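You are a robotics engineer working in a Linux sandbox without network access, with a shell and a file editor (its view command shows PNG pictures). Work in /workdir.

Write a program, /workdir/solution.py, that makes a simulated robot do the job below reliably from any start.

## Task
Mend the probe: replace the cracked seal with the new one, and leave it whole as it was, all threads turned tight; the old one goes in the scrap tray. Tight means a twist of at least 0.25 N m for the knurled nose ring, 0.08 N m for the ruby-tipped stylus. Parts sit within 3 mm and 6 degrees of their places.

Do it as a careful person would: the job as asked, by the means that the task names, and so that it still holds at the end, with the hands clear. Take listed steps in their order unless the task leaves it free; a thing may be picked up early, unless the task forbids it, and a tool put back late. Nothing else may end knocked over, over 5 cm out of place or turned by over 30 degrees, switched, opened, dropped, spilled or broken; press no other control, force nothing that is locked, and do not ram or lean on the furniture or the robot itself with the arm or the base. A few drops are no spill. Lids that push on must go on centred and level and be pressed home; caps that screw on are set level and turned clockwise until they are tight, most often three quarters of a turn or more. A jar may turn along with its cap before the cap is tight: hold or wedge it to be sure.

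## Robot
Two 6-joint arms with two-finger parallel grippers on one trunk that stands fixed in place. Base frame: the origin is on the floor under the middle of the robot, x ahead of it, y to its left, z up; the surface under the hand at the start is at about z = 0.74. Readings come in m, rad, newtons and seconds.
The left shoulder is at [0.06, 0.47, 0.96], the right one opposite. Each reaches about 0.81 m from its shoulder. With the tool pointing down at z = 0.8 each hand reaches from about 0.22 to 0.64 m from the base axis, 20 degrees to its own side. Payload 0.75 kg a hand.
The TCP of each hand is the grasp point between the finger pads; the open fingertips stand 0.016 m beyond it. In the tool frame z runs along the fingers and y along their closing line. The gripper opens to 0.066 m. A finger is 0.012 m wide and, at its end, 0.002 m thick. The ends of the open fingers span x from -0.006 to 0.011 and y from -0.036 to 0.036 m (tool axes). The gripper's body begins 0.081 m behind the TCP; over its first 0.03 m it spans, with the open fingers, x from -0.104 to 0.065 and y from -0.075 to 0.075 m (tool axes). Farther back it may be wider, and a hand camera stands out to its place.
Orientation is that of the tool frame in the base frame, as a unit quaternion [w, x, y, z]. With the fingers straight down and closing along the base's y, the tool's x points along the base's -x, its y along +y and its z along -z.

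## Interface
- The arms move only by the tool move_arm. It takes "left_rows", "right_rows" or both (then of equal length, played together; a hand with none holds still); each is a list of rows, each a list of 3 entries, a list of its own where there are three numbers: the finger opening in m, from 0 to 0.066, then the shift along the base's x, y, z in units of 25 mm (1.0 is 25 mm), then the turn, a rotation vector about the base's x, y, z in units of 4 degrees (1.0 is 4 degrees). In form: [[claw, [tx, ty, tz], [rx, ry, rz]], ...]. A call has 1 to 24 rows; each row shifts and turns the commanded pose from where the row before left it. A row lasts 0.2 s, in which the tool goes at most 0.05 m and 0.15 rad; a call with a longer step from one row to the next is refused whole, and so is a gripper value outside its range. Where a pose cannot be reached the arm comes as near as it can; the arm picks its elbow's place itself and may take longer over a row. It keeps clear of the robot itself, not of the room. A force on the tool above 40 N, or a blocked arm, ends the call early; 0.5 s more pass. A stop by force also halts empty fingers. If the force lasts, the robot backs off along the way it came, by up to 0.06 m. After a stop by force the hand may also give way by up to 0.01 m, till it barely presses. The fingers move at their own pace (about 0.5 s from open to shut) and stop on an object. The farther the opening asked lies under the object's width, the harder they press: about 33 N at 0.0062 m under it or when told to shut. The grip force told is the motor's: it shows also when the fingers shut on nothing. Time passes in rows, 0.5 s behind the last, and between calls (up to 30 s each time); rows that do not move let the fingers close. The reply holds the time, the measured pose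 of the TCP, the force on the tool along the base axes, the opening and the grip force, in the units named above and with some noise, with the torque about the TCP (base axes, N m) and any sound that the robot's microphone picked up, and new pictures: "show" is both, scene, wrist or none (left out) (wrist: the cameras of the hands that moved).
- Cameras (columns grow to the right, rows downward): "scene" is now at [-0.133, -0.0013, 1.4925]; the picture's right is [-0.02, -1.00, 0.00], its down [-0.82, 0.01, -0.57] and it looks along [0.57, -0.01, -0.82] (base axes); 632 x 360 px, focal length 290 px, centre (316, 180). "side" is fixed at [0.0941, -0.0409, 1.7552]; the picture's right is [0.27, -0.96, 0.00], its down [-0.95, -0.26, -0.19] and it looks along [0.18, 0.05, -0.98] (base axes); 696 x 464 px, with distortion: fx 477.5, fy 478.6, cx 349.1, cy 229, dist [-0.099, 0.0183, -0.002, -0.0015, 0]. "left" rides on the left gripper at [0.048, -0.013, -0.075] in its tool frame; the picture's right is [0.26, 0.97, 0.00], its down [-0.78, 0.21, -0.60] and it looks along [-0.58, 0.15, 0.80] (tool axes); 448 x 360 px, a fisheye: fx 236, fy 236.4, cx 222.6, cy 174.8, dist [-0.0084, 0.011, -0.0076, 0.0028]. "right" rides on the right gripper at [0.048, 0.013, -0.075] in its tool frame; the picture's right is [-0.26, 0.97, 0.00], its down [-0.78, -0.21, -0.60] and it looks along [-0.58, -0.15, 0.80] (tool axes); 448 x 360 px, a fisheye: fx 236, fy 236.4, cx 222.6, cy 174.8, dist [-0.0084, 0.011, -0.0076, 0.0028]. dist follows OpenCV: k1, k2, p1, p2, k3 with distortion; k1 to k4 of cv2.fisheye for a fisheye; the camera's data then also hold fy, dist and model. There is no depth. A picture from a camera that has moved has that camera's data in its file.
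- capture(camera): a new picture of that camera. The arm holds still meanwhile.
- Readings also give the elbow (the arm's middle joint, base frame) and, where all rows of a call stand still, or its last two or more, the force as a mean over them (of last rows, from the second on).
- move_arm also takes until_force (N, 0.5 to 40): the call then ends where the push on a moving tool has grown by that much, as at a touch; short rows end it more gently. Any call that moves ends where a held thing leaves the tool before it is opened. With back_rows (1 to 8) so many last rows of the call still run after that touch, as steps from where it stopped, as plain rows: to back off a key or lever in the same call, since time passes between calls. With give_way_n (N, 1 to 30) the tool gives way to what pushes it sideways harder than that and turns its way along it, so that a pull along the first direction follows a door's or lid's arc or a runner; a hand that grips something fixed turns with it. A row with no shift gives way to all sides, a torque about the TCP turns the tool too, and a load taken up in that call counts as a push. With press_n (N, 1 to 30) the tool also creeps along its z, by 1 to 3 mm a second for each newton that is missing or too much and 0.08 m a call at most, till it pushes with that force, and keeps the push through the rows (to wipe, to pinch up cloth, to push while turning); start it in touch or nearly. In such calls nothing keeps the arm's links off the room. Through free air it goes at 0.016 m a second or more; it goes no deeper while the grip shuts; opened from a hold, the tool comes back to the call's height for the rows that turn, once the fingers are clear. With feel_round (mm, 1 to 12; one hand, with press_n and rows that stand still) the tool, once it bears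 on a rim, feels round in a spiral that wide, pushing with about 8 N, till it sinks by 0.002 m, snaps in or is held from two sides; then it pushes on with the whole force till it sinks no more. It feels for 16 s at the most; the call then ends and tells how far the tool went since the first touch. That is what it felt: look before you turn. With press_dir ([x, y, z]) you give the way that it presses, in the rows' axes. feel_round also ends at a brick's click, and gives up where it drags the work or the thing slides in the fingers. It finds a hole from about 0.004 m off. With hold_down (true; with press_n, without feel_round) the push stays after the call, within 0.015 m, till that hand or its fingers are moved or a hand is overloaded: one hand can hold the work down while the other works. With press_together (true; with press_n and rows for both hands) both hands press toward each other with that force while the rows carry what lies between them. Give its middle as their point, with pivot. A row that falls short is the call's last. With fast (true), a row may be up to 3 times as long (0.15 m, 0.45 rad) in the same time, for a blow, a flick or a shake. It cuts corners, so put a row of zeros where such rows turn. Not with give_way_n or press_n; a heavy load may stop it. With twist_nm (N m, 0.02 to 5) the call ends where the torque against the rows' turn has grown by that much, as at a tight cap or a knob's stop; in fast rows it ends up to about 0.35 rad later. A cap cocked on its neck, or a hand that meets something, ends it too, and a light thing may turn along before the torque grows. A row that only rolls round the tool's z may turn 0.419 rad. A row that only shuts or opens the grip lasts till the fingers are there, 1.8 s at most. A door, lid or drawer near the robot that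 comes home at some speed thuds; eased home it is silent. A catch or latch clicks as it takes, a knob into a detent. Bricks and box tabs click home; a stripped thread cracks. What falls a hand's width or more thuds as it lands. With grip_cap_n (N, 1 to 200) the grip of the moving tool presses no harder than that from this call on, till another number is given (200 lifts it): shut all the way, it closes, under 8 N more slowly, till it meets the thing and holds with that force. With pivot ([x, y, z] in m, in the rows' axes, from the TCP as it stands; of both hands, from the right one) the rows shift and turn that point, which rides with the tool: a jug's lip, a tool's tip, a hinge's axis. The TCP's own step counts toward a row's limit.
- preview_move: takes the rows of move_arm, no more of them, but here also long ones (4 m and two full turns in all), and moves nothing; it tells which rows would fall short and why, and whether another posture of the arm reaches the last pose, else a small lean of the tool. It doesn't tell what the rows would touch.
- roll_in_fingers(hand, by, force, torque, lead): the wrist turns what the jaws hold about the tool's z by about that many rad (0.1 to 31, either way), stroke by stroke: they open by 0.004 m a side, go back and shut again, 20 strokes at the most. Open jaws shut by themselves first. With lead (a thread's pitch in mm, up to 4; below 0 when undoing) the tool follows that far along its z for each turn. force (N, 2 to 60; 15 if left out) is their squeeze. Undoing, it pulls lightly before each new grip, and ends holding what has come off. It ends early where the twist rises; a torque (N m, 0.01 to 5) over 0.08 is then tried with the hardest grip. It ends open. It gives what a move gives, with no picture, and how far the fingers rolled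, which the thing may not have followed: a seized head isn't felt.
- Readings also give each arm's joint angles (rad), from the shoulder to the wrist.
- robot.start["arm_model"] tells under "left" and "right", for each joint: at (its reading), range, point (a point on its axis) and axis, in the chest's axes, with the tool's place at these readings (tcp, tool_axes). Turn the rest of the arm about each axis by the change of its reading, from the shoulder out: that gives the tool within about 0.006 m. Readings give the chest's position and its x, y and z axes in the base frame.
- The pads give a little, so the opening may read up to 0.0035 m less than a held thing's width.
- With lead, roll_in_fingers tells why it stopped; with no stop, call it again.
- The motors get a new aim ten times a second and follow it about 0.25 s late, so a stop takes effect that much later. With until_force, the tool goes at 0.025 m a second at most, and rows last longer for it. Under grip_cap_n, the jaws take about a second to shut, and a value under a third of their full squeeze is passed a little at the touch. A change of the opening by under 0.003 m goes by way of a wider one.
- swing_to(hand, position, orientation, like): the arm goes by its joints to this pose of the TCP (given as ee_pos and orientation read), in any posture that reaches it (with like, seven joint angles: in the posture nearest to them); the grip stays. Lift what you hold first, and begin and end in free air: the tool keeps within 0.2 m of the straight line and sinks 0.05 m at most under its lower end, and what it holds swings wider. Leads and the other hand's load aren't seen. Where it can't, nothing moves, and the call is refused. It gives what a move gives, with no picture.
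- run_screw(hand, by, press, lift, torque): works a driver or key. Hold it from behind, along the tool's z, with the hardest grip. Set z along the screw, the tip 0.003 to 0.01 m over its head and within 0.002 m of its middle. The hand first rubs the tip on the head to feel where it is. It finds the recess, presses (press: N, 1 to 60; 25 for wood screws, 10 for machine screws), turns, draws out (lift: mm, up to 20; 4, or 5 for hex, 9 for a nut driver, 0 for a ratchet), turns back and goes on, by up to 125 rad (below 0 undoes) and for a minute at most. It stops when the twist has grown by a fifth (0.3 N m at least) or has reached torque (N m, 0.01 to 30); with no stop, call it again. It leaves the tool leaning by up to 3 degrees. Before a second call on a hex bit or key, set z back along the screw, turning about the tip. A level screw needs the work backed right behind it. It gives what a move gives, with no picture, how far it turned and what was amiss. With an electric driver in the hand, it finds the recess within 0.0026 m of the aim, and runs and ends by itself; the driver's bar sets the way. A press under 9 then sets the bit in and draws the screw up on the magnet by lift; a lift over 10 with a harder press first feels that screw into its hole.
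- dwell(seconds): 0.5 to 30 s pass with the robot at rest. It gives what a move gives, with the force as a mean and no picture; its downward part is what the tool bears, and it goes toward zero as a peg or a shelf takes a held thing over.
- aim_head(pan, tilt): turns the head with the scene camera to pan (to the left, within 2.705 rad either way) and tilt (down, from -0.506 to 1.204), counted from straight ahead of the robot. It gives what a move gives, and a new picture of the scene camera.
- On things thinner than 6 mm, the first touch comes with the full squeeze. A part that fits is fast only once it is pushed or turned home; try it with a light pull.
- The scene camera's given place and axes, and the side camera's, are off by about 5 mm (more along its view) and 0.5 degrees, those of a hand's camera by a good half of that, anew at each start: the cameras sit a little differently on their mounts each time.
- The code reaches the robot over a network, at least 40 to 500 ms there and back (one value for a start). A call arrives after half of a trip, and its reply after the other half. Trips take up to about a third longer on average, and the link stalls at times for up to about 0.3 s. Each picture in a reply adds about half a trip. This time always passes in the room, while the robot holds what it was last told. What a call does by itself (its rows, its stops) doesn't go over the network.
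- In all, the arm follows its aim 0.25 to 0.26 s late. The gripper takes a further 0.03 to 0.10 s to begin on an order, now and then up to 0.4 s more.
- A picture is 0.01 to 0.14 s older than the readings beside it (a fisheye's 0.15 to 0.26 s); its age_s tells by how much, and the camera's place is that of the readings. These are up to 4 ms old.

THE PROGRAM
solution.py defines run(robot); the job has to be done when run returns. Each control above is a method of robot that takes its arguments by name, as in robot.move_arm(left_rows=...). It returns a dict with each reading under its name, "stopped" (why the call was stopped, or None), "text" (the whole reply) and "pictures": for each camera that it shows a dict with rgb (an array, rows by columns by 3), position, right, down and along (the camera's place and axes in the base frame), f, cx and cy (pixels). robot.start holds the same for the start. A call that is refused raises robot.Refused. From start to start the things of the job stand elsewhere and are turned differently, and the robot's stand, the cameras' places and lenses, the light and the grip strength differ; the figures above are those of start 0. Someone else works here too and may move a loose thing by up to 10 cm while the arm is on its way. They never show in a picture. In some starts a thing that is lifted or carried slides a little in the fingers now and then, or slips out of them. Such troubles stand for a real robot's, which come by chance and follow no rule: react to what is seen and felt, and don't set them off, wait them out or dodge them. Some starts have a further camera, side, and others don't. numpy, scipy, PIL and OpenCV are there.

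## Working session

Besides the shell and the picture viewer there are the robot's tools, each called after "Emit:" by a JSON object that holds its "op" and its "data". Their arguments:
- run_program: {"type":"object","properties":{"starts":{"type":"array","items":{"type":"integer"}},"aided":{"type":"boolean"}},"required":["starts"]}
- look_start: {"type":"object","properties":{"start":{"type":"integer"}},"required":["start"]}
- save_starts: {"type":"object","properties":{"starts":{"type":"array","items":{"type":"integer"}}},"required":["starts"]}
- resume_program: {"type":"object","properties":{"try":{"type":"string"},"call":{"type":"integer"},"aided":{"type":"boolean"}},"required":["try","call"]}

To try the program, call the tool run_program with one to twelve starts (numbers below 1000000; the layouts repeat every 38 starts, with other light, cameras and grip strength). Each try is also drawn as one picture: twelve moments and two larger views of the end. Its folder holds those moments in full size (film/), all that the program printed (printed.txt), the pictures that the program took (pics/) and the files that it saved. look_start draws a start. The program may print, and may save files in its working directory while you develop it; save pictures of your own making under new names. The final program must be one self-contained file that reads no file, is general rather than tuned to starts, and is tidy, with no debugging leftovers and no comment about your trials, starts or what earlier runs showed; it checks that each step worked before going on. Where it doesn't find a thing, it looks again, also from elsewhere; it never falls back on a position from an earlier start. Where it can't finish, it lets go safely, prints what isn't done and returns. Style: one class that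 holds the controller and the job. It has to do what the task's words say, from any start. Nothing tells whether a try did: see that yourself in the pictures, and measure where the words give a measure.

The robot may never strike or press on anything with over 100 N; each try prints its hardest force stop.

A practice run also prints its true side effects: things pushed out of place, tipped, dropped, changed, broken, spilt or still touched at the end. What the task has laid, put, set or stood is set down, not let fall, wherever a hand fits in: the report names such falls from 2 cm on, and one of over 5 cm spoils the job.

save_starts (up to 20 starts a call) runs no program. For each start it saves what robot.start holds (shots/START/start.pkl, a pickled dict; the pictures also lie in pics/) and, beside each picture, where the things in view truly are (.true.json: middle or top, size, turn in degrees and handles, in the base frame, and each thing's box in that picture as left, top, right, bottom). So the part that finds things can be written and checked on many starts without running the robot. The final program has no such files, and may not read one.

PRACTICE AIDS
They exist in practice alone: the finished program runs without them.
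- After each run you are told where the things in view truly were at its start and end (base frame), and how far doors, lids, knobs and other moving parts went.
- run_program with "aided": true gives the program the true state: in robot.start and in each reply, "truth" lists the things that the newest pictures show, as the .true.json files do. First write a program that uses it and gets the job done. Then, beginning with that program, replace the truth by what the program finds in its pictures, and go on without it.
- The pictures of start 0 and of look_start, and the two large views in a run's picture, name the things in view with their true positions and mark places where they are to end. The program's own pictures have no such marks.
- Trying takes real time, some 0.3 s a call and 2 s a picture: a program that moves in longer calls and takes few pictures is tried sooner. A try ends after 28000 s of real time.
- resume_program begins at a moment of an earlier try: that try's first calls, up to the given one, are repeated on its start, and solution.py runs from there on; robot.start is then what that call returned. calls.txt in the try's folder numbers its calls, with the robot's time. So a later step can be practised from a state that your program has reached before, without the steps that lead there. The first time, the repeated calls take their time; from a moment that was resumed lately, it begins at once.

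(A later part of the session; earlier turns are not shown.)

```bash
cd /workdir; ls; wc -l src/*.py; cat mk.py; cat l
```

```text
an1.pkl
an1.py
an2.py
ba.py
ba0.pkl
ba1.pkl
ba1.py
base.py
chk.py
core.py
cs1.py
e1.py
e10.py
e11.py
e12.py
e13.py
e14.py
e2.py
e3.py
e4.py
e5.py
e6.py
e7.py
e8.py
e9.py
ed.py
eh.py
fing.py
fing2.py
id1.py
id2.py
id3.py
id4.py
job.py
kin.py
l
ld.py
lg.sh
mk.py
mos.py
pics
plan1.py
pr1.py
pt1.py
pt2.py
rp.py
runs
sc0.py
sc1.py
sc2.py
shots
sl1.py
solution.py
src
src_old
st1.py
st2.py
st3.py
start0
stat1.py
summ.py
tl1.py
tn.py
tq.sh
truth.py
v
vis.py
vw.py
  162 src/a_geom.py
  257 src/b_vis.py
  400 src/c_ctl.py
  346 src/d_job.py
   95 src/dev.py
 1260 total
import sys,glob
core=''.join(open(f).read() for f in sorted(glob.glob('src/?_*.py')))
open('core.py','w').write(core)
if sys.argv[1]=='final': open('solution.py','w').write(core.rstrip()+'\n'); sys.exit()
import pickle,zlib
st='None' if len(sys.argv)<3 else repr(zlib.compress(open(sys.argv[2],'rb').read())) if sys.argv[2].endswith('pkl') else repr(pickle.load(open('runs/%s/snaps.pkl'%sys.argv[2],'rb'))[int(sys.argv[3])])
open('solution.py','w').write(core+'\nSTATE='+st+'\n'+open('src/dev.py').read()+open(sys.argv[1]).read())
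#!/bin/bash
./lg.sh $1 $2 $3 400 | sed -e 's/T\[[^ ]* [^ ]* \([^]]*\)\]/T\1/; s/gap //; s/ t[0-9]* p/ p/; s/SIGHT_//; s/True //; s/tilt//; s/q6 /q/; s/\/3[0-9]N//; s/\/0N//; s/stopped in row [0-9]* ://; s/  */ /g' | cut -c1-${4:-200}
```

```bash
cd /workdir; cat src/a_geom.py src/b_vis.py
```

```text
"""Replace the seal of a touch probe with two soft arms, guided by the hand cameras."""
from types import SimpleNamespace

import cv2
import numpy as np
from scipy.spatial.transform import Rotation

MM = 0.001
TABLE = 0.74
UP = np.array([0.0, 0.0, 1.0])
FLOOR = 4 * MM * UP
DOWN = np.diag([-1.0, 1.0, -1.0])
OPEN = 0.066
TIP = 16 * MM
DEEP = 3.5 * MM
RISE = 3 * MM
JOINTS = [0, 1, 3, 4, 5, 6]
SLACK = np.array([4.5, 12, 6.5, 1, 2, 5]) * 1e-3
STIFFNESS = 155
SAG = 0.05
WRIST = 0.2
STRETCH = 0.6
STROKE = 2.7
CARRY = 0.17
CLEAR = 0.21
LEANS = sorted(np.arange(-7, 12) * 0.06, key=abs)
GRID = np.stack(np.meshgrid(np.arange(0.1, 0.9, 0.005), np.arange(-0.6, 0.6, 0.005), TABLE, indexing='ij'), -1)[:, :, 0]


class Mishap(Exception):
    """A step did not turn out as meant."""


# ---------------------------------------------------------------- poses

def turn(vector):
    return Rotation.from_rotvec(vector).as_matrix()


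def rotvec(matrix):
    return Rotation.from_matrix(matrix).as_rotvec()


def frame(rotation=np.eye(3), position=(0, 0, 0)):
    pose = np.eye(4)
    pose[:3, :3], pose[:3, 3] = rotation, position
    return pose


def inverse(pose):
    return frame(pose[:3, :3].T, -pose[:3, :3].T @ pose[:3, 3])


def apply(pose, points):
    return np.asarray(points) @ pose[:3, :3].T + pose[:3, 3]


def shifted(pose, by):
    return frame(pose[:3, :3], pose[:3, 3] + by)


def difference(goal, pose):
    """Shift and turn, along the base's axes, that take pose to goal."""
    return np.r_[goal[:3, 3] - pose[:3, 3], rotvec(goal[:3, :3] @ pose[:3, :3].T)]


def level(point, height=0.0):
    """The point at this height above the table, over or under the given one."""
    return np.array([point[0], point[1], TABLE + height])


def length(vector):
    return np.linalg.norm(vector, axis=-1)


def unit(vector):
    return vector / (length(vector)[..., None] + 1e-12)


# ---------------------------------------------------------------- shapes
# A shape is a list of convex solids, from back to front as seen from above: their
# corners, and the picture channel that is higher inside their outline than outside.

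def lathe(*profile, sides=48):
    angle = np.arange(sides) * 2 * np.pi / sides
    return np.vstack([np.c_[r * np.cos(angle), r * np.sin(angle), np.full(sides, z)]
                      for r, z in profile]) * MM


def block(xs, ys, zs):
    return np.array([[x, y, z] for x in xs for y in ys for z in zs]) * MM


def raised(shape, height):
    return [(corners + height * UP, channel) for corners, channel in shape]


def fingers(gap):
    shape = []
    for side in (-1, 1):
        tip = block((-1.3, 8.5), (0, 1.9), (16,))
        root = block((-12.9, 15.2), (3.2, 16.1), (-16.9,))
        tip, root = ((part + [0, gap / 2, 0]) * [1, side, 1] for part in (tip, root))
        shape += [(np.vstack([tip, root]), 'black'), (root, None)]
    return shape


HOLDER = [(block((-67.15, -40), (-11.67, 11.67), (0, 4.5)), 'red'),
          (block((40, 67.15), (-11.67, 11.67), (0, 4.5)), 'red'),
          (np.vstack([block((-44.6, 44.6), (-40.4, 40.4), (1.2, 33.6)),
                      block((-43.4, 43.4), (-41.6, 41.6), (1.2, 33.6)),
                      block((-43.2, 43.2), (-40.2, 40.2), (0, 35))]), 'red')]
BODY = HOLDER + [(lathe((32.15, 52.5)), 'grey'), (lathe((23, 52.5), (23, 86)), None)]
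RING = [(lathe((23.85, 0.5), (23.85, 17.2)), None), (lathe((23.85, 17.2), (16, 23)), 'black')]
LOOSE_RING = [(lathe((23.85, 0.5), (23.85, 17.2), (16, 23)), 'black')]
RUBY = lathe(*[(2.7 * np.cos(a), 48 + 2.7 * np.sin(a)) for a in np.linspace(-1.4, 1.4, 9)], sides=20)
SHAFT = lathe((2, 20), (2, 47), sides=12)
HUB, CONE = lathe((8.9, 0), (8.9, 11.4)), lathe((8.9, 11.4), (2, 20))
STYLUS = [(HUB, None), (CONE, 'light'), (SHAFT, None), (RUBY, 'ruby')]
LOOSE_STYLUS = [(HUB, None), (CONE, 'any'), (SHAFT, 'any'), (RUBY, 'ruby')]
SEAL = lathe((15, 0), (16, 1), (16, 9), (15, 10))
TRAY = [(np.vstack([lathe((5, 0), (8, 28), sides=16) + corner for corner in block((-47, 47), (-37, 37), (0,))]), 'red')]


def make_part(name, colour, mark, width, opening, seat, hold, fitted, loose=None, turns=0, tight=0.0):
    """A part of the probe; lengths in mm.

    mark: width and height of its coloured patch. seat: height of its foot on the probe.
    hold: where its axis lies along the tool's x, and how far above its seat the fingertips stay.
    """
    return SimpleNamespace(name=name, colour=colour, mark=np.array(mark) * MM, width=width * MM, opening=opening * MM,
                           seat=seat * MM, hold=np.array(hold) * MM, fitted=fitted, loose=loose or fitted,
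                           thread=2 * np.pi * turns, engaged=2 * np.pi * turns, tight=tight, place=None, in_hand=None)


def between(a, b, count):
    return np.linspace(a, b, count).reshape(-1, 3)


def rim(x, y, z):
    corners = block((-x, x), (-y, y), (z,))
    return between(corners, corners[[1, 3, 0, 2]], 12)


def clearance(tool, opening, points):
    """The least distance from the gripper at pose tool to any of the points."""
    half = opening / 2 / MM
    boxes = np.array([[(-6, -half - 8, 2), (11, half + 8, 16)], [(-13, -half - 16, -17), (16, half + 16, 2)],
                      [(-20, -half - 28, -81), (20, half + 28, -17)], [(-35, -75, -220), (35, 75, -81)],
                      [(-104, -45, -220), (-35, 45, -81)], [(35, -35, -130), (65, 35, -65)]]) * MM
    local = apply(inverse(tool), points)[:, None]
    outside = np.maximum(boxes[:, 0] - local, local - boxes[:, 1])
    return (length(np.maximum(outside, 0)) + np.minimum(outside.max(-1), 0)).min()


def platform_gap(tool):
    """How far the gripper at pose tool stays from the robot's own platform, as the arm reckons it."""
    corners = apply(tool, np.vstack([block((0,), (-35, 35), (16,)), block((-28, 28), (-61, 61), (-57, -81)),
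                                     block((-15, 15), (-75, 75), (-81,)), block((60,), (-10, 10), (-81,))]))
    return np.maximum(corners[:, 0] - 0.175, corners[:, 2] - 0.846).min()


# ---------------------------------------------------------------- pictures

def make_view(picture):
    rgb = cv2.GaussianBlur(np.asarray(picture['rgb'], np.float32), (0, 0), 0.7)
    even = rgb * (170 / (cv2.blur(rgb.mean(2), (81, 81)) + 50))[..., None]
    red, green, blue = cv2.split(even)
    axes = np.array([picture['right'], picture['down'], picture['along']]).T
    return SimpleNamespace(
        rgb=rgb, pose=frame(turn(rotvec(axes)), picture['position']),
        focal=np.array([picture['f'], picture.get('fy', picture['f'])]),
        centre=np.array([picture['cx'], picture['cy']]),
        lens=np.r_[np.asarray(picture['dist'])[::-1], 1] if picture.get('model') == 'fisheye' else None,
        hidden=np.zeros(red.shape, bool),
        channels=dict(red=red - green, ruby=red - 1.5 * green, grey=green - red, green=green - red,
                      light=(red + green + blue) / 3, black=-red, any=even))


def project(view, points):
    """Pixels of points given in the camera's frame."""
    points = np.atleast_2d(points)
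    off = length(points[:, :2]) + 1e-12
    angle = np.arctan2(off, points[:, 2])
    if view.lens is None:
        radius = np.tan(np.minimum(angle, 1.5))
    else:
        radius = angle * np.polyval(view.lens, angle ** 2)
    return points[:, :2] * (radius / off)[:, None] * view.focal + view.centre


def rays(view, pixels):
    """Directions of pixels in the camera's frame."""
    flat = (np.atleast_2d(pixels) - view.centre) / view.focal
    radius = length(flat) + 1e-12
    angle = np.arctan(radius)
    for _ in range(0 if view.lens is None else 6):
        angle = radius / np.polyval(view.lens, angle ** 2)
    return np.c_[flat * (np.sin(angle) / radius)[:, None], np.cos(angle)]


def pixel_values(image, pixels):
    rows = np.clip(np.rint(pixels[..., 1]), 0, image.shape[0] - 1).astype(int)
    columns = np.clip(np.rint(pixels[..., 0]), 0, image.shape[1] - 1).astype(int)
    return image[rows, columns]


def in_picture(view, pixels):
    return ((pixels > 3) & (pixels < np.array(view.hidden.shape[::-1]) - 4)).all(-1)


def hide(view, corners):
    """Mark what a convex solid (camera frame) covers in the picture."""
    cover = np.zeros(view.hidden.shape, np.uint8)
    cv2.fillConvexPoly(cover, cv2.convexHull(np.rint(project(view, corners)).astype(np.int32)), 1)
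    view.hidden |= cv2.dilate(cover, np.ones((7, 7))) > 0


def outline(view, shape, pose, spacing=3.0):
    """Visible outline of a shape at pose (camera frame): channel, points, pixels, normals."""
    hulls = []
    for corners, _ in shape:
        seen = apply(pose, corners)
        flat = seen[:, :2] / np.maximum(seen[:, 2:], 1e-3)
        order = cv2.convexHull(flat.astype(np.float32), returnPoints=False)[:, 0]
        sides = np.roll(flat[order], -1, 0) - flat[order]
        outward = unit(np.c_[sides[:, 1], -sides[:, 0]])
        hulls.append((corners[order], outward, (flat[order] * outward).sum(1)))
    pieces = []
    for index, (_, channel) in enumerate(shape):
        if channel is None:
            continue
        loop = np.vstack([hulls[index][0], hulls[index][0][:1]])
        way = np.r_[0, np.cumsum(length(np.diff(project(view, apply(pose, loop)), axis=0)) + 1e-9)]
        count = int(np.clip(way[-1] / spacing, 10, 200))
        at = (np.arange(count) + 0.5) / count * way[-1]
        side = np.searchsorted(way, at) - 1
        along = np.diff(loop, axis=0)[side]
        points = loop[side] + along * ((at - way[side]) / np.diff(way)[side])[:, None]
        seen = apply(pose, points)
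        pixels = project(view, seen)
        keep = (seen[:, 2] > 0.01) & in_picture(view, pixels) & ~pixel_values(view.hidden, pixels)
        flat = seen[:, :2] / np.maximum(seen[:, 2:], 1e-3)
        for other, (_, outward, offset) in enumerate(hulls):
            if other > index or (other < index and shape[other][1] == channel):
                keep &= (flat @ outward.T - offset).max(1) > 2 / view.focal[0]
        tangent = project(view, apply(pose, points + unit(along) * 1e-4)) - pixels
        if keep.any():
            normals = unit(np.c_[tangent[:, 1], -tangent[:, 0]])
            pieces.append((channel, points[keep], pixels[keep], normals[keep]))
    return pieces


def contrast(inner, outer):
    """How far a channel falls from inner to outer; for colours, how far they differ."""
    return inner - outer if inner.ndim == 2 else 0.6 * length(inner - outer)


def find_edges(image, pixels, normals, reach):
    """Where, along each normal, the image falls most steeply, and by how much."""
    steps = np.arange(-reach - 1.5, reach + 1.6, 0.5)
    spots = pixels[:, None] + normals[:, None] * steps[None, :, None]
    values = cv2.remap(image, spots.astype(np.float32), None, cv2.INTER_LINEAR, borderMode=cv2.BORDER_REPLICATE)
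    fall = contrast(values[:, :-4], values[:, 4:])
    before, here, after, steps = fall[:, :-2], fall[:, 1:-1], fall[:, 2:], steps[3:-3]
    peaks = here * ((here >= before) & (here >= after))
    best = np.arange(len(pixels)), np.argmax(peaks * np.exp(-0.5 * (steps / reach) ** 2), 1)
    bend = np.minimum(before[best] - 2 * here[best] + after[best], -1e-6)
    offset = steps[best[1]] + np.clip(0.25 * (before[best] - after[best]) / bend, -0.5, 0.5)
    return pixels + normals * offset[:, None], peaks[best]


def slide_onto(view, shape, pose, span):
    """Slide a shape over the picture, by up to span pixels, to where its outline fits best."""
    pieces = outline(view, shape, pose, 5.0)
    if not pieces:
        return pose
    steps = np.arange(-span, span + 1, 2.0)
    shifts = np.stack(np.meshgrid(steps, steps), -1).reshape(-1, 1, 2)
    score = 0
    for channel, _, pixels, normals in pieces:
        inner, outer = (pixel_values(view.channels[channel], pixels + shifts + side * normals) for side in (-3, 3))
        score = score + np.clip(contrast(inner, outer), -10, 35).sum(1)
    middle = np.vstack([piece[2] for piece in pieces]).mean(0)
    old, new = rays(view, [middle, middle + shifts[np.argmax(score), 0]])
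    distance = length(apply(pose, np.vstack([piece[1] for piece in pieces]).mean(0)))
    return shifted(pose, (new - old) * distance)


def fit_shape(view, shape, pose, freedom, reaches=(9, 6, 4, 3, 2, 2)):
    """Fit a shape's outline to the picture.

    freedom is how far the pose may be off: shifts along and turns about the shape's own axes.
    Gives the pose, the share of the visible outline that fits, and that outline's point count.
    """
    def moved(change):
        return pose @ frame(turn(change[3:] * freedom[3:]), change[:3] * freedom[:3])

    freedom, change = np.asarray(freedom, float), np.zeros(6)
    for reach in reaches:
        pieces = outline(view, shape, moved(change))
        if not pieces:
            return pose, 0.0, 0
        found = [find_edges(view.channels[channel], pixels, normals, reach) for channel, _, pixels, normals in pieces]
        points, normals = (np.vstack([piece[k] for piece in pieces]) for k in (1, 3))
        edges, strength = (np.concatenate([pair[k] for pair in found]) for k in (0, 1))

        def misses(change):
            return ((project(view, apply(moved(change), points)) - edges) * normals).sum(1)

        scale = max(0.4, reach / 5)
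        for _ in range(3):
            miss = misses(change)
            slope = np.array([misses(change + step) - miss for step in np.eye(6) * 1e-3]).T * 1e3
            weight = (strength > 7) * np.minimum(strength / 25, 1) ** 2 / (scale ** 2 + miss ** 2) / 4
            change = change - np.linalg.solve(slope.T @ (slope * weight[:, None]) + np.eye(6),
                                              slope.T @ (weight * miss) + change)
    return moved(change), float(np.mean((abs(misses(change)) < 0.9) & (strength > 7))), len(points)


def fit_part(view, shape, mask, pose, freedom):
    """As fit_shape, for a thing of the mask's colour; gives the pose and the share, 0 where the colour is wrong."""
    pose, share, count = fit_shape(view, shape, pose, freedom, (7, 5, 3, 2, 2))
    middle = project(view, apply(pose, shape[-1][0].mean(0)))
    inside = [0.7 * pixels + 0.3 * middle for _, _, pixels, _ in outline(view, shape[-1:], pose)]
    return pose, share * (count > 12 and pixel_values(mask, np.vstack([middle] + inside)).mean() > 0.2)


def on_table(view, pixels, height=0.0):
    """Where the rays through pixels reach a height above the table."""
    ways = rays(view, pixels) @ view.pose[:3, :3].T
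    return view.pose[:3, 3] + ways * (TABLE + height - view.pose[2, 3]) / np.minimum(ways[:, 2:], -1e-3)


def values_at(view, image, points):
    """An image's values at points of the base frame, and which of these the picture holds."""
    pixels = project(view, apply(inverse(view.pose), points))
    return pixel_values(image, pixels), in_picture(view, pixels) & ~pixel_values(view.hidden, pixels)


def table_colour(view, points):
    samples, shown = values_at(view, view.rgb, points.reshape(-1, 3))
    return np.median(samples[shown] if shown.any() else samples, 0)


def colours(view, table):
    """Masks of the job's colours, judged against the table's colour in that camera."""
    tint = np.log((view.rgb + 4) / (table + 4))
    warm, light, cool = tint[..., 0] - tint[..., 1], tint[..., 1], tint[..., 2] - tint[..., 1]
    masks = dict(table=(abs(warm) < 0.07) & (abs(cool) < 0.1) & (light > -1),
                 paper=(abs(warm + 0.16) < 0.08) & (cool > 0.1) & (light > -0.3),
                 steel=(warm < -0.04) & (cool > 0.07) & (light > -1),
                 black=(abs(warm + 0.15) < 0.2) & (cool > 0.03) & (light < -0.6),
                 brown=(abs(warm - 0.22) < 0.15) & (cool < -0.09) & (light < -0.3),
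                 red=warm > 0.17, ruby=(warm > 0.4) & (cool > 0.1), green=warm < -0.45)
    return {name: mask & ~view.hidden for name, mask in masks.items()}


def spots(view, masks, colour, width, height):
    """Where on the table patches of a colour lie that may be a thing of this width, largest first."""
    count, labels, stats, middles = cv2.connectedComponentsWithStats(masks[colour].astype(np.uint8))
    ground = masks['table'] if colour in ('red', 'ruby') else masks['table'] | masks['red']
    found = []
    for index in sorted(range(1, count), key=lambda index: -stats[index, 4])[:30]:
        place = on_table(view, middles[index], height)[0]
        size = width * view.focal[0] / length(place - view.pose[:3, 3])
        if max(3, 0.1 * size ** 2) < stats[index, 4] < 2.5 * size ** 2 + 10:
            patch = (labels == index).astype(np.uint8)
            around = cv2.dilate(patch, np.ones((13, 13))) > cv2.dilate(patch, np.ones((5, 5)))
            if ground[around].mean() > 0.2 and place[0] < 0.8 and abs(place[1]) < 0.6:
                found.append(place - height * UP)
    return found


def find_red(view, masks, shape):
    """The pose on the table at which a shape's red faces cover a red patch, or None."""
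    def drawn(pose):
        image = np.zeros(view.hidden.shape, np.uint8)
        for corners, channel in shape:
            pixels = project(view, apply(inverse(view.pose) @ pose, corners))
            cv2.fillConvexPoly(image, cv2.convexHull(np.int32(pixels * 16)), int(channel == 'red'), shift=4)
        return image > 0

    def middle(mask):
        return on_table(view, np.argwhere(mask).mean(0)[::-1], 25 * MM)[0]

    labels = cv2.connectedComponents(cv2.dilate(masks['red'].astype(np.uint8), np.ones((3, 3))))[1]
    best = None, 0.0
    for place in spots(view, masks, 'red', 0.1, 25 * MM):
        patch = masks['red'] & np.isin(labels, labels[drawn(frame(position=place))])
        for yaw in np.radians(np.arange(0, 180, 5)):
            pose = frame(turn(yaw * UP), place)
            pose = shifted(pose, middle(patch) - middle(drawn(pose)))
            mask = drawn(pose)
            best = max(best, (pose, (mask & patch).sum() / (mask | patch).sum()), key=lambda match: match[1])
    if best[1] < 0.68:
        return None
    return view.pose @ fit_shape(view, shape, inverse(view.pose) @ best[0], [0.01, 0.01, 0, 0, 0, 0.2], (2, 2, 2))[0]


def find_leaflet(view, masks):
    """Where on GRID the scene picture shows bare table, and the two ends of the leaflet's foot."""
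    table, shown = values_at(view, masks['table'], GRID.reshape(-1, 3))
    bare = cv2.morphologyEx((table & shown).reshape(GRID.shape[:2]).astype(np.uint8), cv2.MORPH_OPEN, np.ones((5, 5)))
    top = cv2.fillConvexPoly(np.zeros_like(bare), cv2.convexHull(largest_patch(bare)), 1)
    paper = values_at(view, masks['paper'], GRID.reshape(-1, 3))[0].reshape(top.shape) & cv2.erode(top, np.ones((5, 5)))
    patch = largest_patch(cv2.morphologyEx(paper, cv2.MORPH_OPEN, np.ones((2, 2))))
    columns, rows = cv2.convexHull(patch)[:, 0].T
    corners = GRID[rows, columns]
    chords = [(a, b) for a in corners for b in corners if np.cross(unit(b - a), corners - a)[:, 2].max() < 12 * MM]
    foot = min(chords, key=lambda ends: np.cross(ends[1] - ends[0], unit(ends[0] - view.pose[:3, 3]))[2])
    return bare & top, foot


def largest_patch(mask):
    contours = cv2.findContours(mask, cv2.RETR_EXTERNAL, cv2.CHAIN_APPROX_SIMPLE)[0]
    return max(contours, key=cv2.contourArea, default=np.zeros((1, 1, 2), np.int32))
```

```bash
cd /workdir; cat src/c_ctl.py
```

```text
class Mender:
    """The controller of both arms, and the job."""

    def __init__(self, robot):
        self.robot = robot
        self.state = robot.start
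        self.hands = {}
        for name in ('left', 'right'):
            model = robot.start['arm_model'][name]
            chest = np.array(robot.start['chest position'])
            hand = SimpleNamespace(name=name, model=model, chest=chest, shoulder=chest + model['point'][1],
                                   opening=OPEN, slack=np.zeros(6), bias=np.zeros(6), load=None,
                                   table=None, parked=False, barred=[])
            hand.aim = DOWN
            hand.mount = inverse(self.reading(hand)) @ make_view(robot.start['pictures'][name]).pose
            self.hands[name] = hand
        self.stylus = make_part('stylus', 'ruby', (5.5, 48), 16.7, 40, 111, (0.5, 4.5), STYLUS, LOOSE_STYLUS, 4, 0.08)
        self.ring = make_part('nose ring', 'black', (48, 15), 47.6, 66, 86, (0.5, 9), RING, LOOSE_RING, 3, 0.25)
        self.old_seal = make_part('cracked seal', 'brown', (32, 7), 30.4, 52, 94, (3, 4.5), [(SEAL, 'any')])
        self.new_seal = make_part('new seal', 'green', (32, 7), 30.4, 52, 94, (3, 4.5), [(SEAL, 'green')])
        self.parts = [self.stylus, self.ring, self.old_seal, self.new_seal]
        self.worker = self.probe = self.tray = self.leaflet = self.bare = None

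    # ------------------------------------------------------------ readings

    def read(self, hand, what):
        return np.array(self.state[f'{hand.name}_{what}'], float)

    def reading(self, hand):
        return frame(Rotation.from_quat(np.roll(self.read(hand, 'orientation'), -1)).as_matrix(),
                     self.read(hand, 'ee_pos'))

    def heading(self, hand, position):
        """The turn about the vertical that points x from the shoulder at position."""
        out = position[:2] - hand.shoulder[:2]
        return turn(np.arctan2(out[1], out[0]) * UP)

    def corrected(self, hand, pose, sign=1):
        """A read pose with the error that the camera last found taken out (sign -1: put back in)."""
        tilt = turn(sign * self.heading(hand, pose[:3, 3]) @ hand.bias[3:])
        return frame(tilt @ pose[:3, :3], pose[:3, 3] + sign * hand.bias[:3])

    def pose(self, hand):
        return self.corrected(hand, self.reading(hand))

    def rolled(self, hand, pose):
        """How far the wrist is rolled at pose, anticlockwise from above."""
        across = self.heading(hand, pose[:3, 3]).T @ pose[:3, 1]
        return np.arctan2(-across[0], across[1])

    def stretch(self, hand, pose):
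        """The distance from shoulder to wrist at pose."""
        return length(apply(self.corrected(hand, pose, -1), -WRIST * UP) - hand.shoulder)

    def kinematics(self, hand, angles):
        """The tool's pose and its Jacobian at these joint angles."""
        model, chain, lines = hand.model, frame(position=hand.chest), []
        for angle, joint in zip(angles, JOINTS):
            axis, point = unit(np.array(model['axis'][joint])), np.array(model['point'][joint])
            lines.append((chain[:3, :3] @ axis, apply(chain, point)))
            swing = turn(axis * (angle - model['at'][joint]))
            chain = chain @ frame(swing, point - swing @ point)
        tool = chain @ frame(turn(rotvec(np.array(model['tool_axes']).T)), model['tcp'])
        return tool, np.array([np.r_[np.cross(axis, tool[:3, 3] - point), axis] for axis, point in lines]).T

    def holds(self, hand, part):
        return abs(self.read(hand, 'finger_gap') - part.width) < 3 * MM

    def sits_well(self, part):
        """Whether a held part is in line with the tool, centred and deep enough in the fingers."""
        across, _, depth = part.in_hand[:3, 3] - [part.hold[0], 0, TIP + DEEP]
        return abs(part.in_hand[0, 2]) < 0.05 and abs(across) < 4 * MM and depth < 5 * MM

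    def loose(self, but):
        return [part for part in self.parts if part is not but and part.place is not None]

    def holder(self, part):
        return next((hand for hand in self.hands.values() if hand.load is part), None)

    # ------------------------------------------------------------ motion

    def call(self, control, **arguments):
        self.state = getattr(self.robot, control)(**arguments)
        return self.state

    def sag(self, hand):
        """The turn by which the commanded pose lies above the arm as it hangs in its soft joints."""
        return SAG * np.cross(self.read(hand, 'ee_pos') - hand.shoulder, UP)

    def step(self, hand, move=np.zeros(6), pace=0.03, swing=0.14, rest=0, **options):
        """Shift and turn the commanded pose by move, at pace metres and swing radians a row."""
        move = np.asarray(move, float)
        count = max(1, int(np.ceil(max(length(move[:3]) / pace, length(move[3:]) / swing))))
        row = [hand.opening, (move[:3] / count / 0.025).tolist(), (np.degrees(move[3:]) / count / 4).tolist()]
        rows = [row] * count + [[hand.opening, [0, 0, 0], [0, 0, 0]]] * rest
        for first in range(0, len(rows), 24):
            if self.call('move_arm', **{hand.name + '_rows': rows[first:first + 24]}, **options)['stopped']:
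                break
        hand.aim = turn(move[3:]) @ hand.aim
        read = self.reading(hand)[:3, :3]
        if 'now the measured one' in self.state['text'] or length(rotvec(hand.aim @ read.T)) > 0.1:
            hand.aim = turn(self.sag(hand)) @ read
        if hand.load and not self.holds(hand, hand.load):
            raise Mishap(f'the {hand.load.name} slipped')

    def nudge(self, hand, move, **options):
        """A step that also takes up the slack of the joints that change direction."""
        before = self.read(hand, 'joint angles')[JOINTS]
        tool, jacobian = self.kinematics(hand, before)
        reach = length(tool[:2, 3] - WRIST * tool[:2, 2] - hand.shoulder[:2])
        width = SLACK * [1, reach / 0.5, 1, 1, 1, 1]
        torques = -(jacobian[:3].T + np.cross(jacobian[3:].T, -WRIST * tool[:3, 2])) @ self.read(hand, 'wrist_force')
        hand.slack[1:3] = (torques[1:3] + [0.9 * reach, 0.2]) / STIFFNESS
        weighted = jacobian.T * [1, 1, 1, 0.04, 0.04, 0.04]
        wanted = np.linalg.solve(weighted @ jacobian + 2e-5 * np.eye(6), weighted @ move)
        extra = (np.sign(wanted) * width - hand.slack) * np.clip(abs(wanted) / 0.004, 0, 1)
        self.step(hand, move + jacobian @ extra, **options)
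        went = self.read(hand, 'joint angles')[JOINTS] - before
        hand.slack = np.where(abs(went) > 0.005, np.sign(went) * width,
                              np.clip(hand.slack + wanted + extra - went, -width, width))

    def go(self, hand, goal, within=3 * MM, tries=9, **options):
        """Bring the tool to goal, correcting by the readings till it is there."""
        goal = self.in_reach(hand, goal)
        for attempt in range(tries + 1):
            pose = self.pose(hand)
            miss = difference(goal, pose)
            if attempt == tries or (length(miss[:2]) < within + attempt * 0.15 * MM and abs(miss[2]) < max(within, 1.5 * MM)
                                    and length(miss[3:5]) < 0.008 + 5 * within and abs(miss[5]) < 0.1):
                break
            if length(miss[3:]) > 0.15:
                sweep = self.heading(hand, goal[:3, 3]) @ self.heading(hand, pose[:3, 3]).T
                lead = sweep @ hand.aim @ pose[:3, :3].T @ sweep.T
                miss[3:] = rotvec(lead @ goal[:3, :3] @ hand.aim.T)
            if attempt < 2 or length(miss[3:5]) > 0.02 or abs(miss[2]) > 4 * MM:
                self.nudge(hand, miss * (1 if attempt < 2 else 0.7), **options)
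            else:
                self.step(hand, miss * [0.7, 0.7, 0.5, 0.5, 0.5, 0.5], **options)
            if self.state['stopped']:
                raise Mishap(f'the {hand.name} arm was stopped')
        if length(miss[:3]) > 2 * within + 3 * MM:
            hand.barred.append(goal)
            raise Mishap(f'the {hand.name} arm did not get to its place')

    def sink(self, hand, goal, stride=4 * MM):
        """Lower the tool to goal in short steps that correct its drift; ends early where it bears."""
        for _ in range(30):
            pose = self.pose(hand)
            miss = difference(goal, pose)
            if miss[2] > -1 * MM:
                return
            drop = np.clip(-miss[2], 2 * MM, stride)
            self.nudge(hand, np.r_[0.7 * miss[:2], -drop, 0.5 * miss[3:]])
            if pose[2, 3] - self.pose(hand)[2, 3] < drop / 2 and self.read(hand, 'wrist_force')[2] > 5.5:
                return

    def roll(self, hand, angle, swing=0.4, **options):
        """Roll the wrist, anticlockwise from above."""
        self.step(hand, np.r_[0, 0, 0, -angle * hand.aim[:, 2]], swing=swing, **options)

    def rise(self, hand, height):
        """Draw the tool back along its own axis to a height above the table."""
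        pose = self.pose(hand)
        way = pose[:3, 2] / pose[2, 2] if pose[2, 2] > -0.99 else UP
        if pose[2, 3] < TABLE + height - 10 * MM:
            self.go(hand, shifted(pose, way * (TABLE + height - pose[2, 3])), 8 * MM)

    def travel(self, hand, goal, within=8 * MM):
        """Go to a pose above the things on the table, with the other arm out of the way."""
        for other in self.hands.values():
            if other is not hand:
                self.park(other)
        hand.parked = False
        self.rise(hand, self.headroom())
        angle = self.rolled(hand, goal) - self.rolled(hand, self.pose(hand))
        if abs(angle) > 1:
            self.roll(hand, angle)
        self.go(hand, goal, within)

    def park(self, hand):
        if not hand.parked:
            self.rise(hand, self.headroom())
            self.roll(hand, -self.rolled(hand, self.pose(hand)))
            self.go(hand, self.upright(hand, hand.shoulder * [1, 1.06, 1] + [0.16, 0, 0.09]), 20 * MM, pace=0.04)
            hand.parked = True

    def grip(self, hand, opening):
        hand.opening = opening
        self.step(hand, rest=1)

    def unhand(self, hand, opening):
        hand.load = None
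        self.grip(hand, opening)

    def ease(self, hand):
        """Take the push off the tool and set it upright where it stands."""
        rotation = turn(0.7 * self.sag(hand) + np.cross(UP, self.pose(hand)[:3, 2])) @ self.reading(hand)[:3, :3]
        try:
            self.call('swing_to', hand=hand.name, position=(self.read(hand, 'ee_pos') + 6 * MM * UP).tolist(),
                      orientation=np.roll(Rotation.from_matrix(rotation).as_quat(), 1).tolist(),
                      like=self.read(hand, 'joint angles').tolist())
            hand.aim = rotation
        except self.robot.Refused:
            self.nudge(hand, np.r_[2 * MM * UP, 0, 0, 0])

    # ------------------------------------------------------------ planning

    def headroom(self):
        """The height at which the tool passes over the probe."""
        return CLEAR if self.stylus.place is None else CARRY

    def upright(self, hand, position, roll=0.0, lean=0.0):
        return frame(self.heading(hand, position) @ turn(roll * UP) @ turn([0, -lean, 0]) @ DOWN, position)

    def lookout(self, hand, place, height):
        """A pose within reach from which the hand's camera has a place in view."""
        out = level(place) - level(hand.shoulder)
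        return self.upright(hand, level(hand.shoulder + unit(out) * min(length(out) - 0.025, 0.56), height))

    def in_reach(self, hand, pose):
        """pose, leaning outward as far as the arm's reach asks."""
        lean = turn(self.heading(hand, pose[:3, 3]) @ [0, -0.004, 0])
        for _ in range(250):
            if self.stretch(hand, pose) > STRETCH:
                pose = frame(lean @ pose[:3, :3], pose[:3, 3])
        return pose

    def grasp(self, hand, part, foot, roll=0.0, lean=0.0):
        """The tool's pose that holds a part standing on foot."""
        above = part.hold[1] if foot[2] > TABLE + part.seat / 2 else DEEP + 4 * MM * abs(lean)
        pose = self.upright(hand, foot + above * UP, roll, lean)
        return pose @ frame(position=(-part.hold[0], 0, -TIP))

    def obstacles(self, but):
        """Points on all that the gripper must not meet on its way to a part."""
        tip = 162 if self.stylus.place is None else 117
        column = lathe((32, 52), (24, 75), (24, 109 if self.ring.place is None else 94), (5, 117), (3, tip), sides=12)
        back = np.cross(UP, unit(self.leaflet[0] - self.leaflet[1])) * 0.135 + 0.265 * UP
        foot = between(*self.leaflet, 25) - back * [0.1, 0.1, 0]
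        points = [apply(self.probe, np.vstack([rim(45, 42, 35), rim(67, 12, 6), column])),
                  apply(self.tray, rim(54, 44, 28)), between(foot, foot + back, 18)]
        points += [part.place + corners[::4] for part in self.loose(but) for corners, _ in part.loose]
        return np.vstack(points)

    def stance(self, hand, part, foot, leans):
        """The best way for a hand to hold a part at foot, and its merit: clear of things, upright, unrolled."""
        points = self.obstacles(part)
        points = points[np.argsort(length(points - foot - 0.1 * UP))[:700]]
        best = None, -np.inf
        for lean in leans:
            for roll in np.radians(sorted(range(-150, 151, 10), key=abs)):
                pose = self.grasp(hand, part, foot, roll, lean)
                cost = abs(lean) * (1 + abs(roll)) + 0.05 * abs(roll)
                cost += 150 * max(6 * MM - platform_gap(self.corrected(hand, pose, -1)), 0)
                cost += sum(length(difference(pose, barred) * [4, 4, 0, 1, 1, 1]) < 0.4 for barred in hand.barred)
                if 2 - cost > best[1] and self.stretch(hand, pose) < STRETCH - 4 * MM:
                    room = min(clearance(pose @ frame(position=-back * UP), part.opening, points)
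                               for back in (0, 0.05, 0.1))
                    best = max(best, (pose, 2 * min(room / (16 * MM), 1) - cost), key=lambda choice: choice[1])
        return best

    def free_spot(self, part, hands):
        """A bare place near the probe at which each of these hands can stand a part and take it."""
        room = cv2.distanceTransform(self.bare, cv2.DIST_L2, 5) * 0.005 / 0.04
        room = np.minimum(room, length(GRID - self.probe[:3, 3]) / 0.12)
        room = np.minimum(room, length(GRID - self.tray[:3, 3]) / 0.1)
        for other in self.loose(but=part):
            room = np.minimum(room, length(GRID - other.place) / 0.08)
        merit = np.minimum(room, 1) - length(GRID - self.probe[:3, 3])
        for hand, limit in zip(hands, (0.575, 0.6)):
            merit -= 5 * np.maximum(length((GRID - hand.bias[:3] - hand.shoulder)[..., :2]) - limit, 0)
            merit -= 100 * np.maximum(0.29 + hand.bias[0] - GRID[..., 0], 0) ** 2
        places = GRID[::3, ::3].reshape(-1, 3)
        merit = merit[::3, ::3].ravel()
        return places[max(np.argsort(-merit)[:8], key=lambda index: merit[index] + 0.3 * sum(
            self.stance(hand, part, places[index], LEANS)[1] for hand in hands))]

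    # ------------------------------------------------------------ seeing

    def look(self, hand):
        """A picture of the hand's camera, taken once the arm has come to rest."""
        self.step(hand, show='wrist')
        view = make_view(self.state['pictures'][hand.name])
        for corners, _ in fingers(float(self.read(hand, 'finger_gap')))[::2]:
            for shares in ((0, 0.6), (0.6, 1.2), (1.2, 1.6)):
                piece = np.vstack([corners[:4] + (corners[4:] - corners[:4]) * share for share in shares])
                hide(view, apply(inverse(hand.mount), piece))
        view.pose = self.pose(hand) @ hand.mount
        return view

    def overview(self, pan=0.0, tilt=0.95):
        """A picture of the whole table with both arms aside, and its colours."""
        for hand in self.hands.values():
            self.park(hand)
        view = make_view(self.call('aim_head', pan=pan, tilt=tilt)['pictures']['scene'])
        return view, colours(view, table_colour(view, GRID[32:80, 100:180]))

    def survey(self):
        """Find the probe, the tray, the leaflet, the new seal and the bare table."""
        for pan, tilt in ((0, 0.95), (0.3, 0.85), (-0.3, 0.85), (0, 1.15)):
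            view, masks = self.overview(pan, tilt)
            self.probe = find_red(view, masks, BODY + raised(RING, self.ring.seat))
            self.tray = find_red(view, masks, TRAY)
            if self.probe is not None and self.tray is not None:
                self.bare, self.leaflet = find_leaflet(view, masks)
                self.new_seal.place = next(iter(spots(view, masks, 'green', *self.new_seal.mark)), None)
                return
        raise Mishap('the probe and the scrap tray were not both found')

    def calibrate(self, hand):
        """Find how the hand's camera sits, from its fingers, and how far the arm's readings are off."""
        position = self.lookout(hand, self.probe[:3, 3], 0.22)[:3, 3]
        self.travel(hand, self.upright(hand, position))
        view = self.look(hand)
        view.hidden[:] = False
        nominal = inverse(hand.mount)
        shape = [(apply(nominal, corners), channel) for corners, channel in fingers(OPEN)]
        pose, share, _ = fit_shape(view, shape, frame(), [3 * MM, 3 * MM, 5 * MM] + [0.004] * 3, (16, 12, 8, 5, 3, 2, 2))
        if share > 0.7:
            hand.mount = inverse(pose @ nominal)
        for roll in (0, 0.5, -0.5):
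            self.go(hand, self.upright(hand, position, roll), 10 * MM)
            view = self.look(hand)
            if self.sight_probe(hand, view, [self.ring, self.stylus], shift=0.03, tilt=0.08, span=90):
                hand.table = table_colour(view, GRID[self.bare > 0])
                return
        raise Mishap(f'the {hand.name} camera does not find the probe')

    def sight_probe(self, hand, view, parts, shift=5 * MM, tilt=0.003, span=20):
        """Measure the tool's true pose against the probe, which is screwed to the table."""
        shape = BODY + [solid for part in parts for solid in raised(part.fitted, part.seat)]
        guess = inverse(view.pose) @ self.probe
        slants = [(0, 0, 0)] + [(x, y, 0) for x in (-tilt, tilt) for y in (-tilt, tilt) if tilt > 0.05]
        guesses = [guess] + [slide_onto(view, shape, guess @ frame(turn(slant)), span) for slant in slants]
        fits = [fit_shape(view, shape, guess, [shift] * 3 + [tilt, tilt, 0.06]) for guess in guesses]
        seen, share, count = max(fits, key=lambda fit: fit[1])
        if share < 0.55 or count < 50:
            return False
        view.pose = self.probe @ inverse(seen)
        hand.bias = difference(view.pose @ inverse(hand.mount), self.reading(hand))
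        hand.bias[3:] = self.heading(hand, self.read(hand, 'ee_pos')).T @ hand.bias[3:]
        return True

    def sight_part(self, hand, part):
        """Look for a part standing loose; notes where it is."""
        view = self.look(hand)
        masks = colours(view, hand.table)
        guesses = [inverse(view.pose) @ frame(position=place)
                   for place in spots(view, masks, part.colour, *part.mark)[:5]]
        if part.place is not None:
            guesses.append(inverse(view.pose) @ frame(position=part.place))
        guesses += [slide_onto(view, part.loose, guess, 24) for guess in guesses]
        fits = [fit_part(view, part.loose, masks[part.colour], guess, [0.01, 0.01, 0.005, 0.005, 0.005, 0])
                for guess in guesses]
        seen, share = max(fits, key=lambda fit: fit[1], default=(None, 0))
        if share > 0.45:
            part.place = (view.pose @ seen)[:3, 3]
        return share > 0.45

    def sight_load(self, hand, view):
        """Measure how the held part sits in the fingers, and mask it out of the view."""
        part = hand.load
        held = inverse(hand.mount) @ part.in_hand
        seen, share, _ = max((fit_shape(view, part.loose, guess, [2 * MM, 0.5 * MM, 2 * MM, 0.005, 0.01, 0])
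                              for guess in (held, slide_onto(view, part.loose, held, 20))), key=lambda fit: fit[1])
        for slant in (-0.1, 0.1, -0.25, 0.25, -0.4, 0.4):
            guess = held @ frame(turn([0, slant, 0]), (-slant * 8 * MM, 0, 0))
            askew, better, _ = fit_shape(view, part.loose, guess, [3 * MM, 0.5 * MM, 2 * MM, 0.005, 0.15, 0])
            if better > share + 0.05 and abs(held[:3, 0] @ askew[:3, 2]) * max(part.mark / [2, 1]) > 3.3 * MM:
                seen, share = askew, better
        if share > 0.4:
            part.in_hand = hand.mount @ seen
        for corners, _ in part.loose:
            hide(view, apply(inverse(hand.mount) @ part.in_hand, corners))

    def sight_tray(self, hand):
        """Measure where the scrap tray stands, looking past the held part."""
        view = self.look(hand)
        self.sight_load(hand, view)
        guess = slide_onto(view, TRAY, inverse(view.pose) @ self.tray, 30)
        seen, share, count = fit_shape(view, TRAY, guess, [0.02, 0.02, 0.003, 0.005, 0.005, 0.1])
        if share < 0.5 or count < 30:
            tray = find_red(*self.overview(), TRAY)
            self.tray = self.tray if tray is None else tray
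            raise Mishap('the scrap tray is not where it was')
        self.tray = view.pose @ seen

    def lies_in_tray(self, hand, part):
        """Whether the tray's red shows all round a part."""
        view = self.look(hand)
        red, shown = values_at(view, colours(view, hand.table)['red'], part.place + lathe((20, 0)))
        return shown.any() and red[shown].mean() > 0.6 and part.place[2] < self.tray[2, 3] + 15 * MM

    def sight_fitted(self, view, part):
        """How far above its seat a part is on the probe; None if it is not on it."""
        seat = inverse(view.pose) @ shifted(self.probe, part.seat * UP)
        seen, share = fit_part(view, part.fitted, colours(view, self.worker.table)[part.colour], seat,
                               [0.5 * MM, 0.5 * MM, 3 * MM, 0.005, 0.005, 0])
        return (inverse(seat) @ seen)[2, 3] if share > 0.3 else None
```

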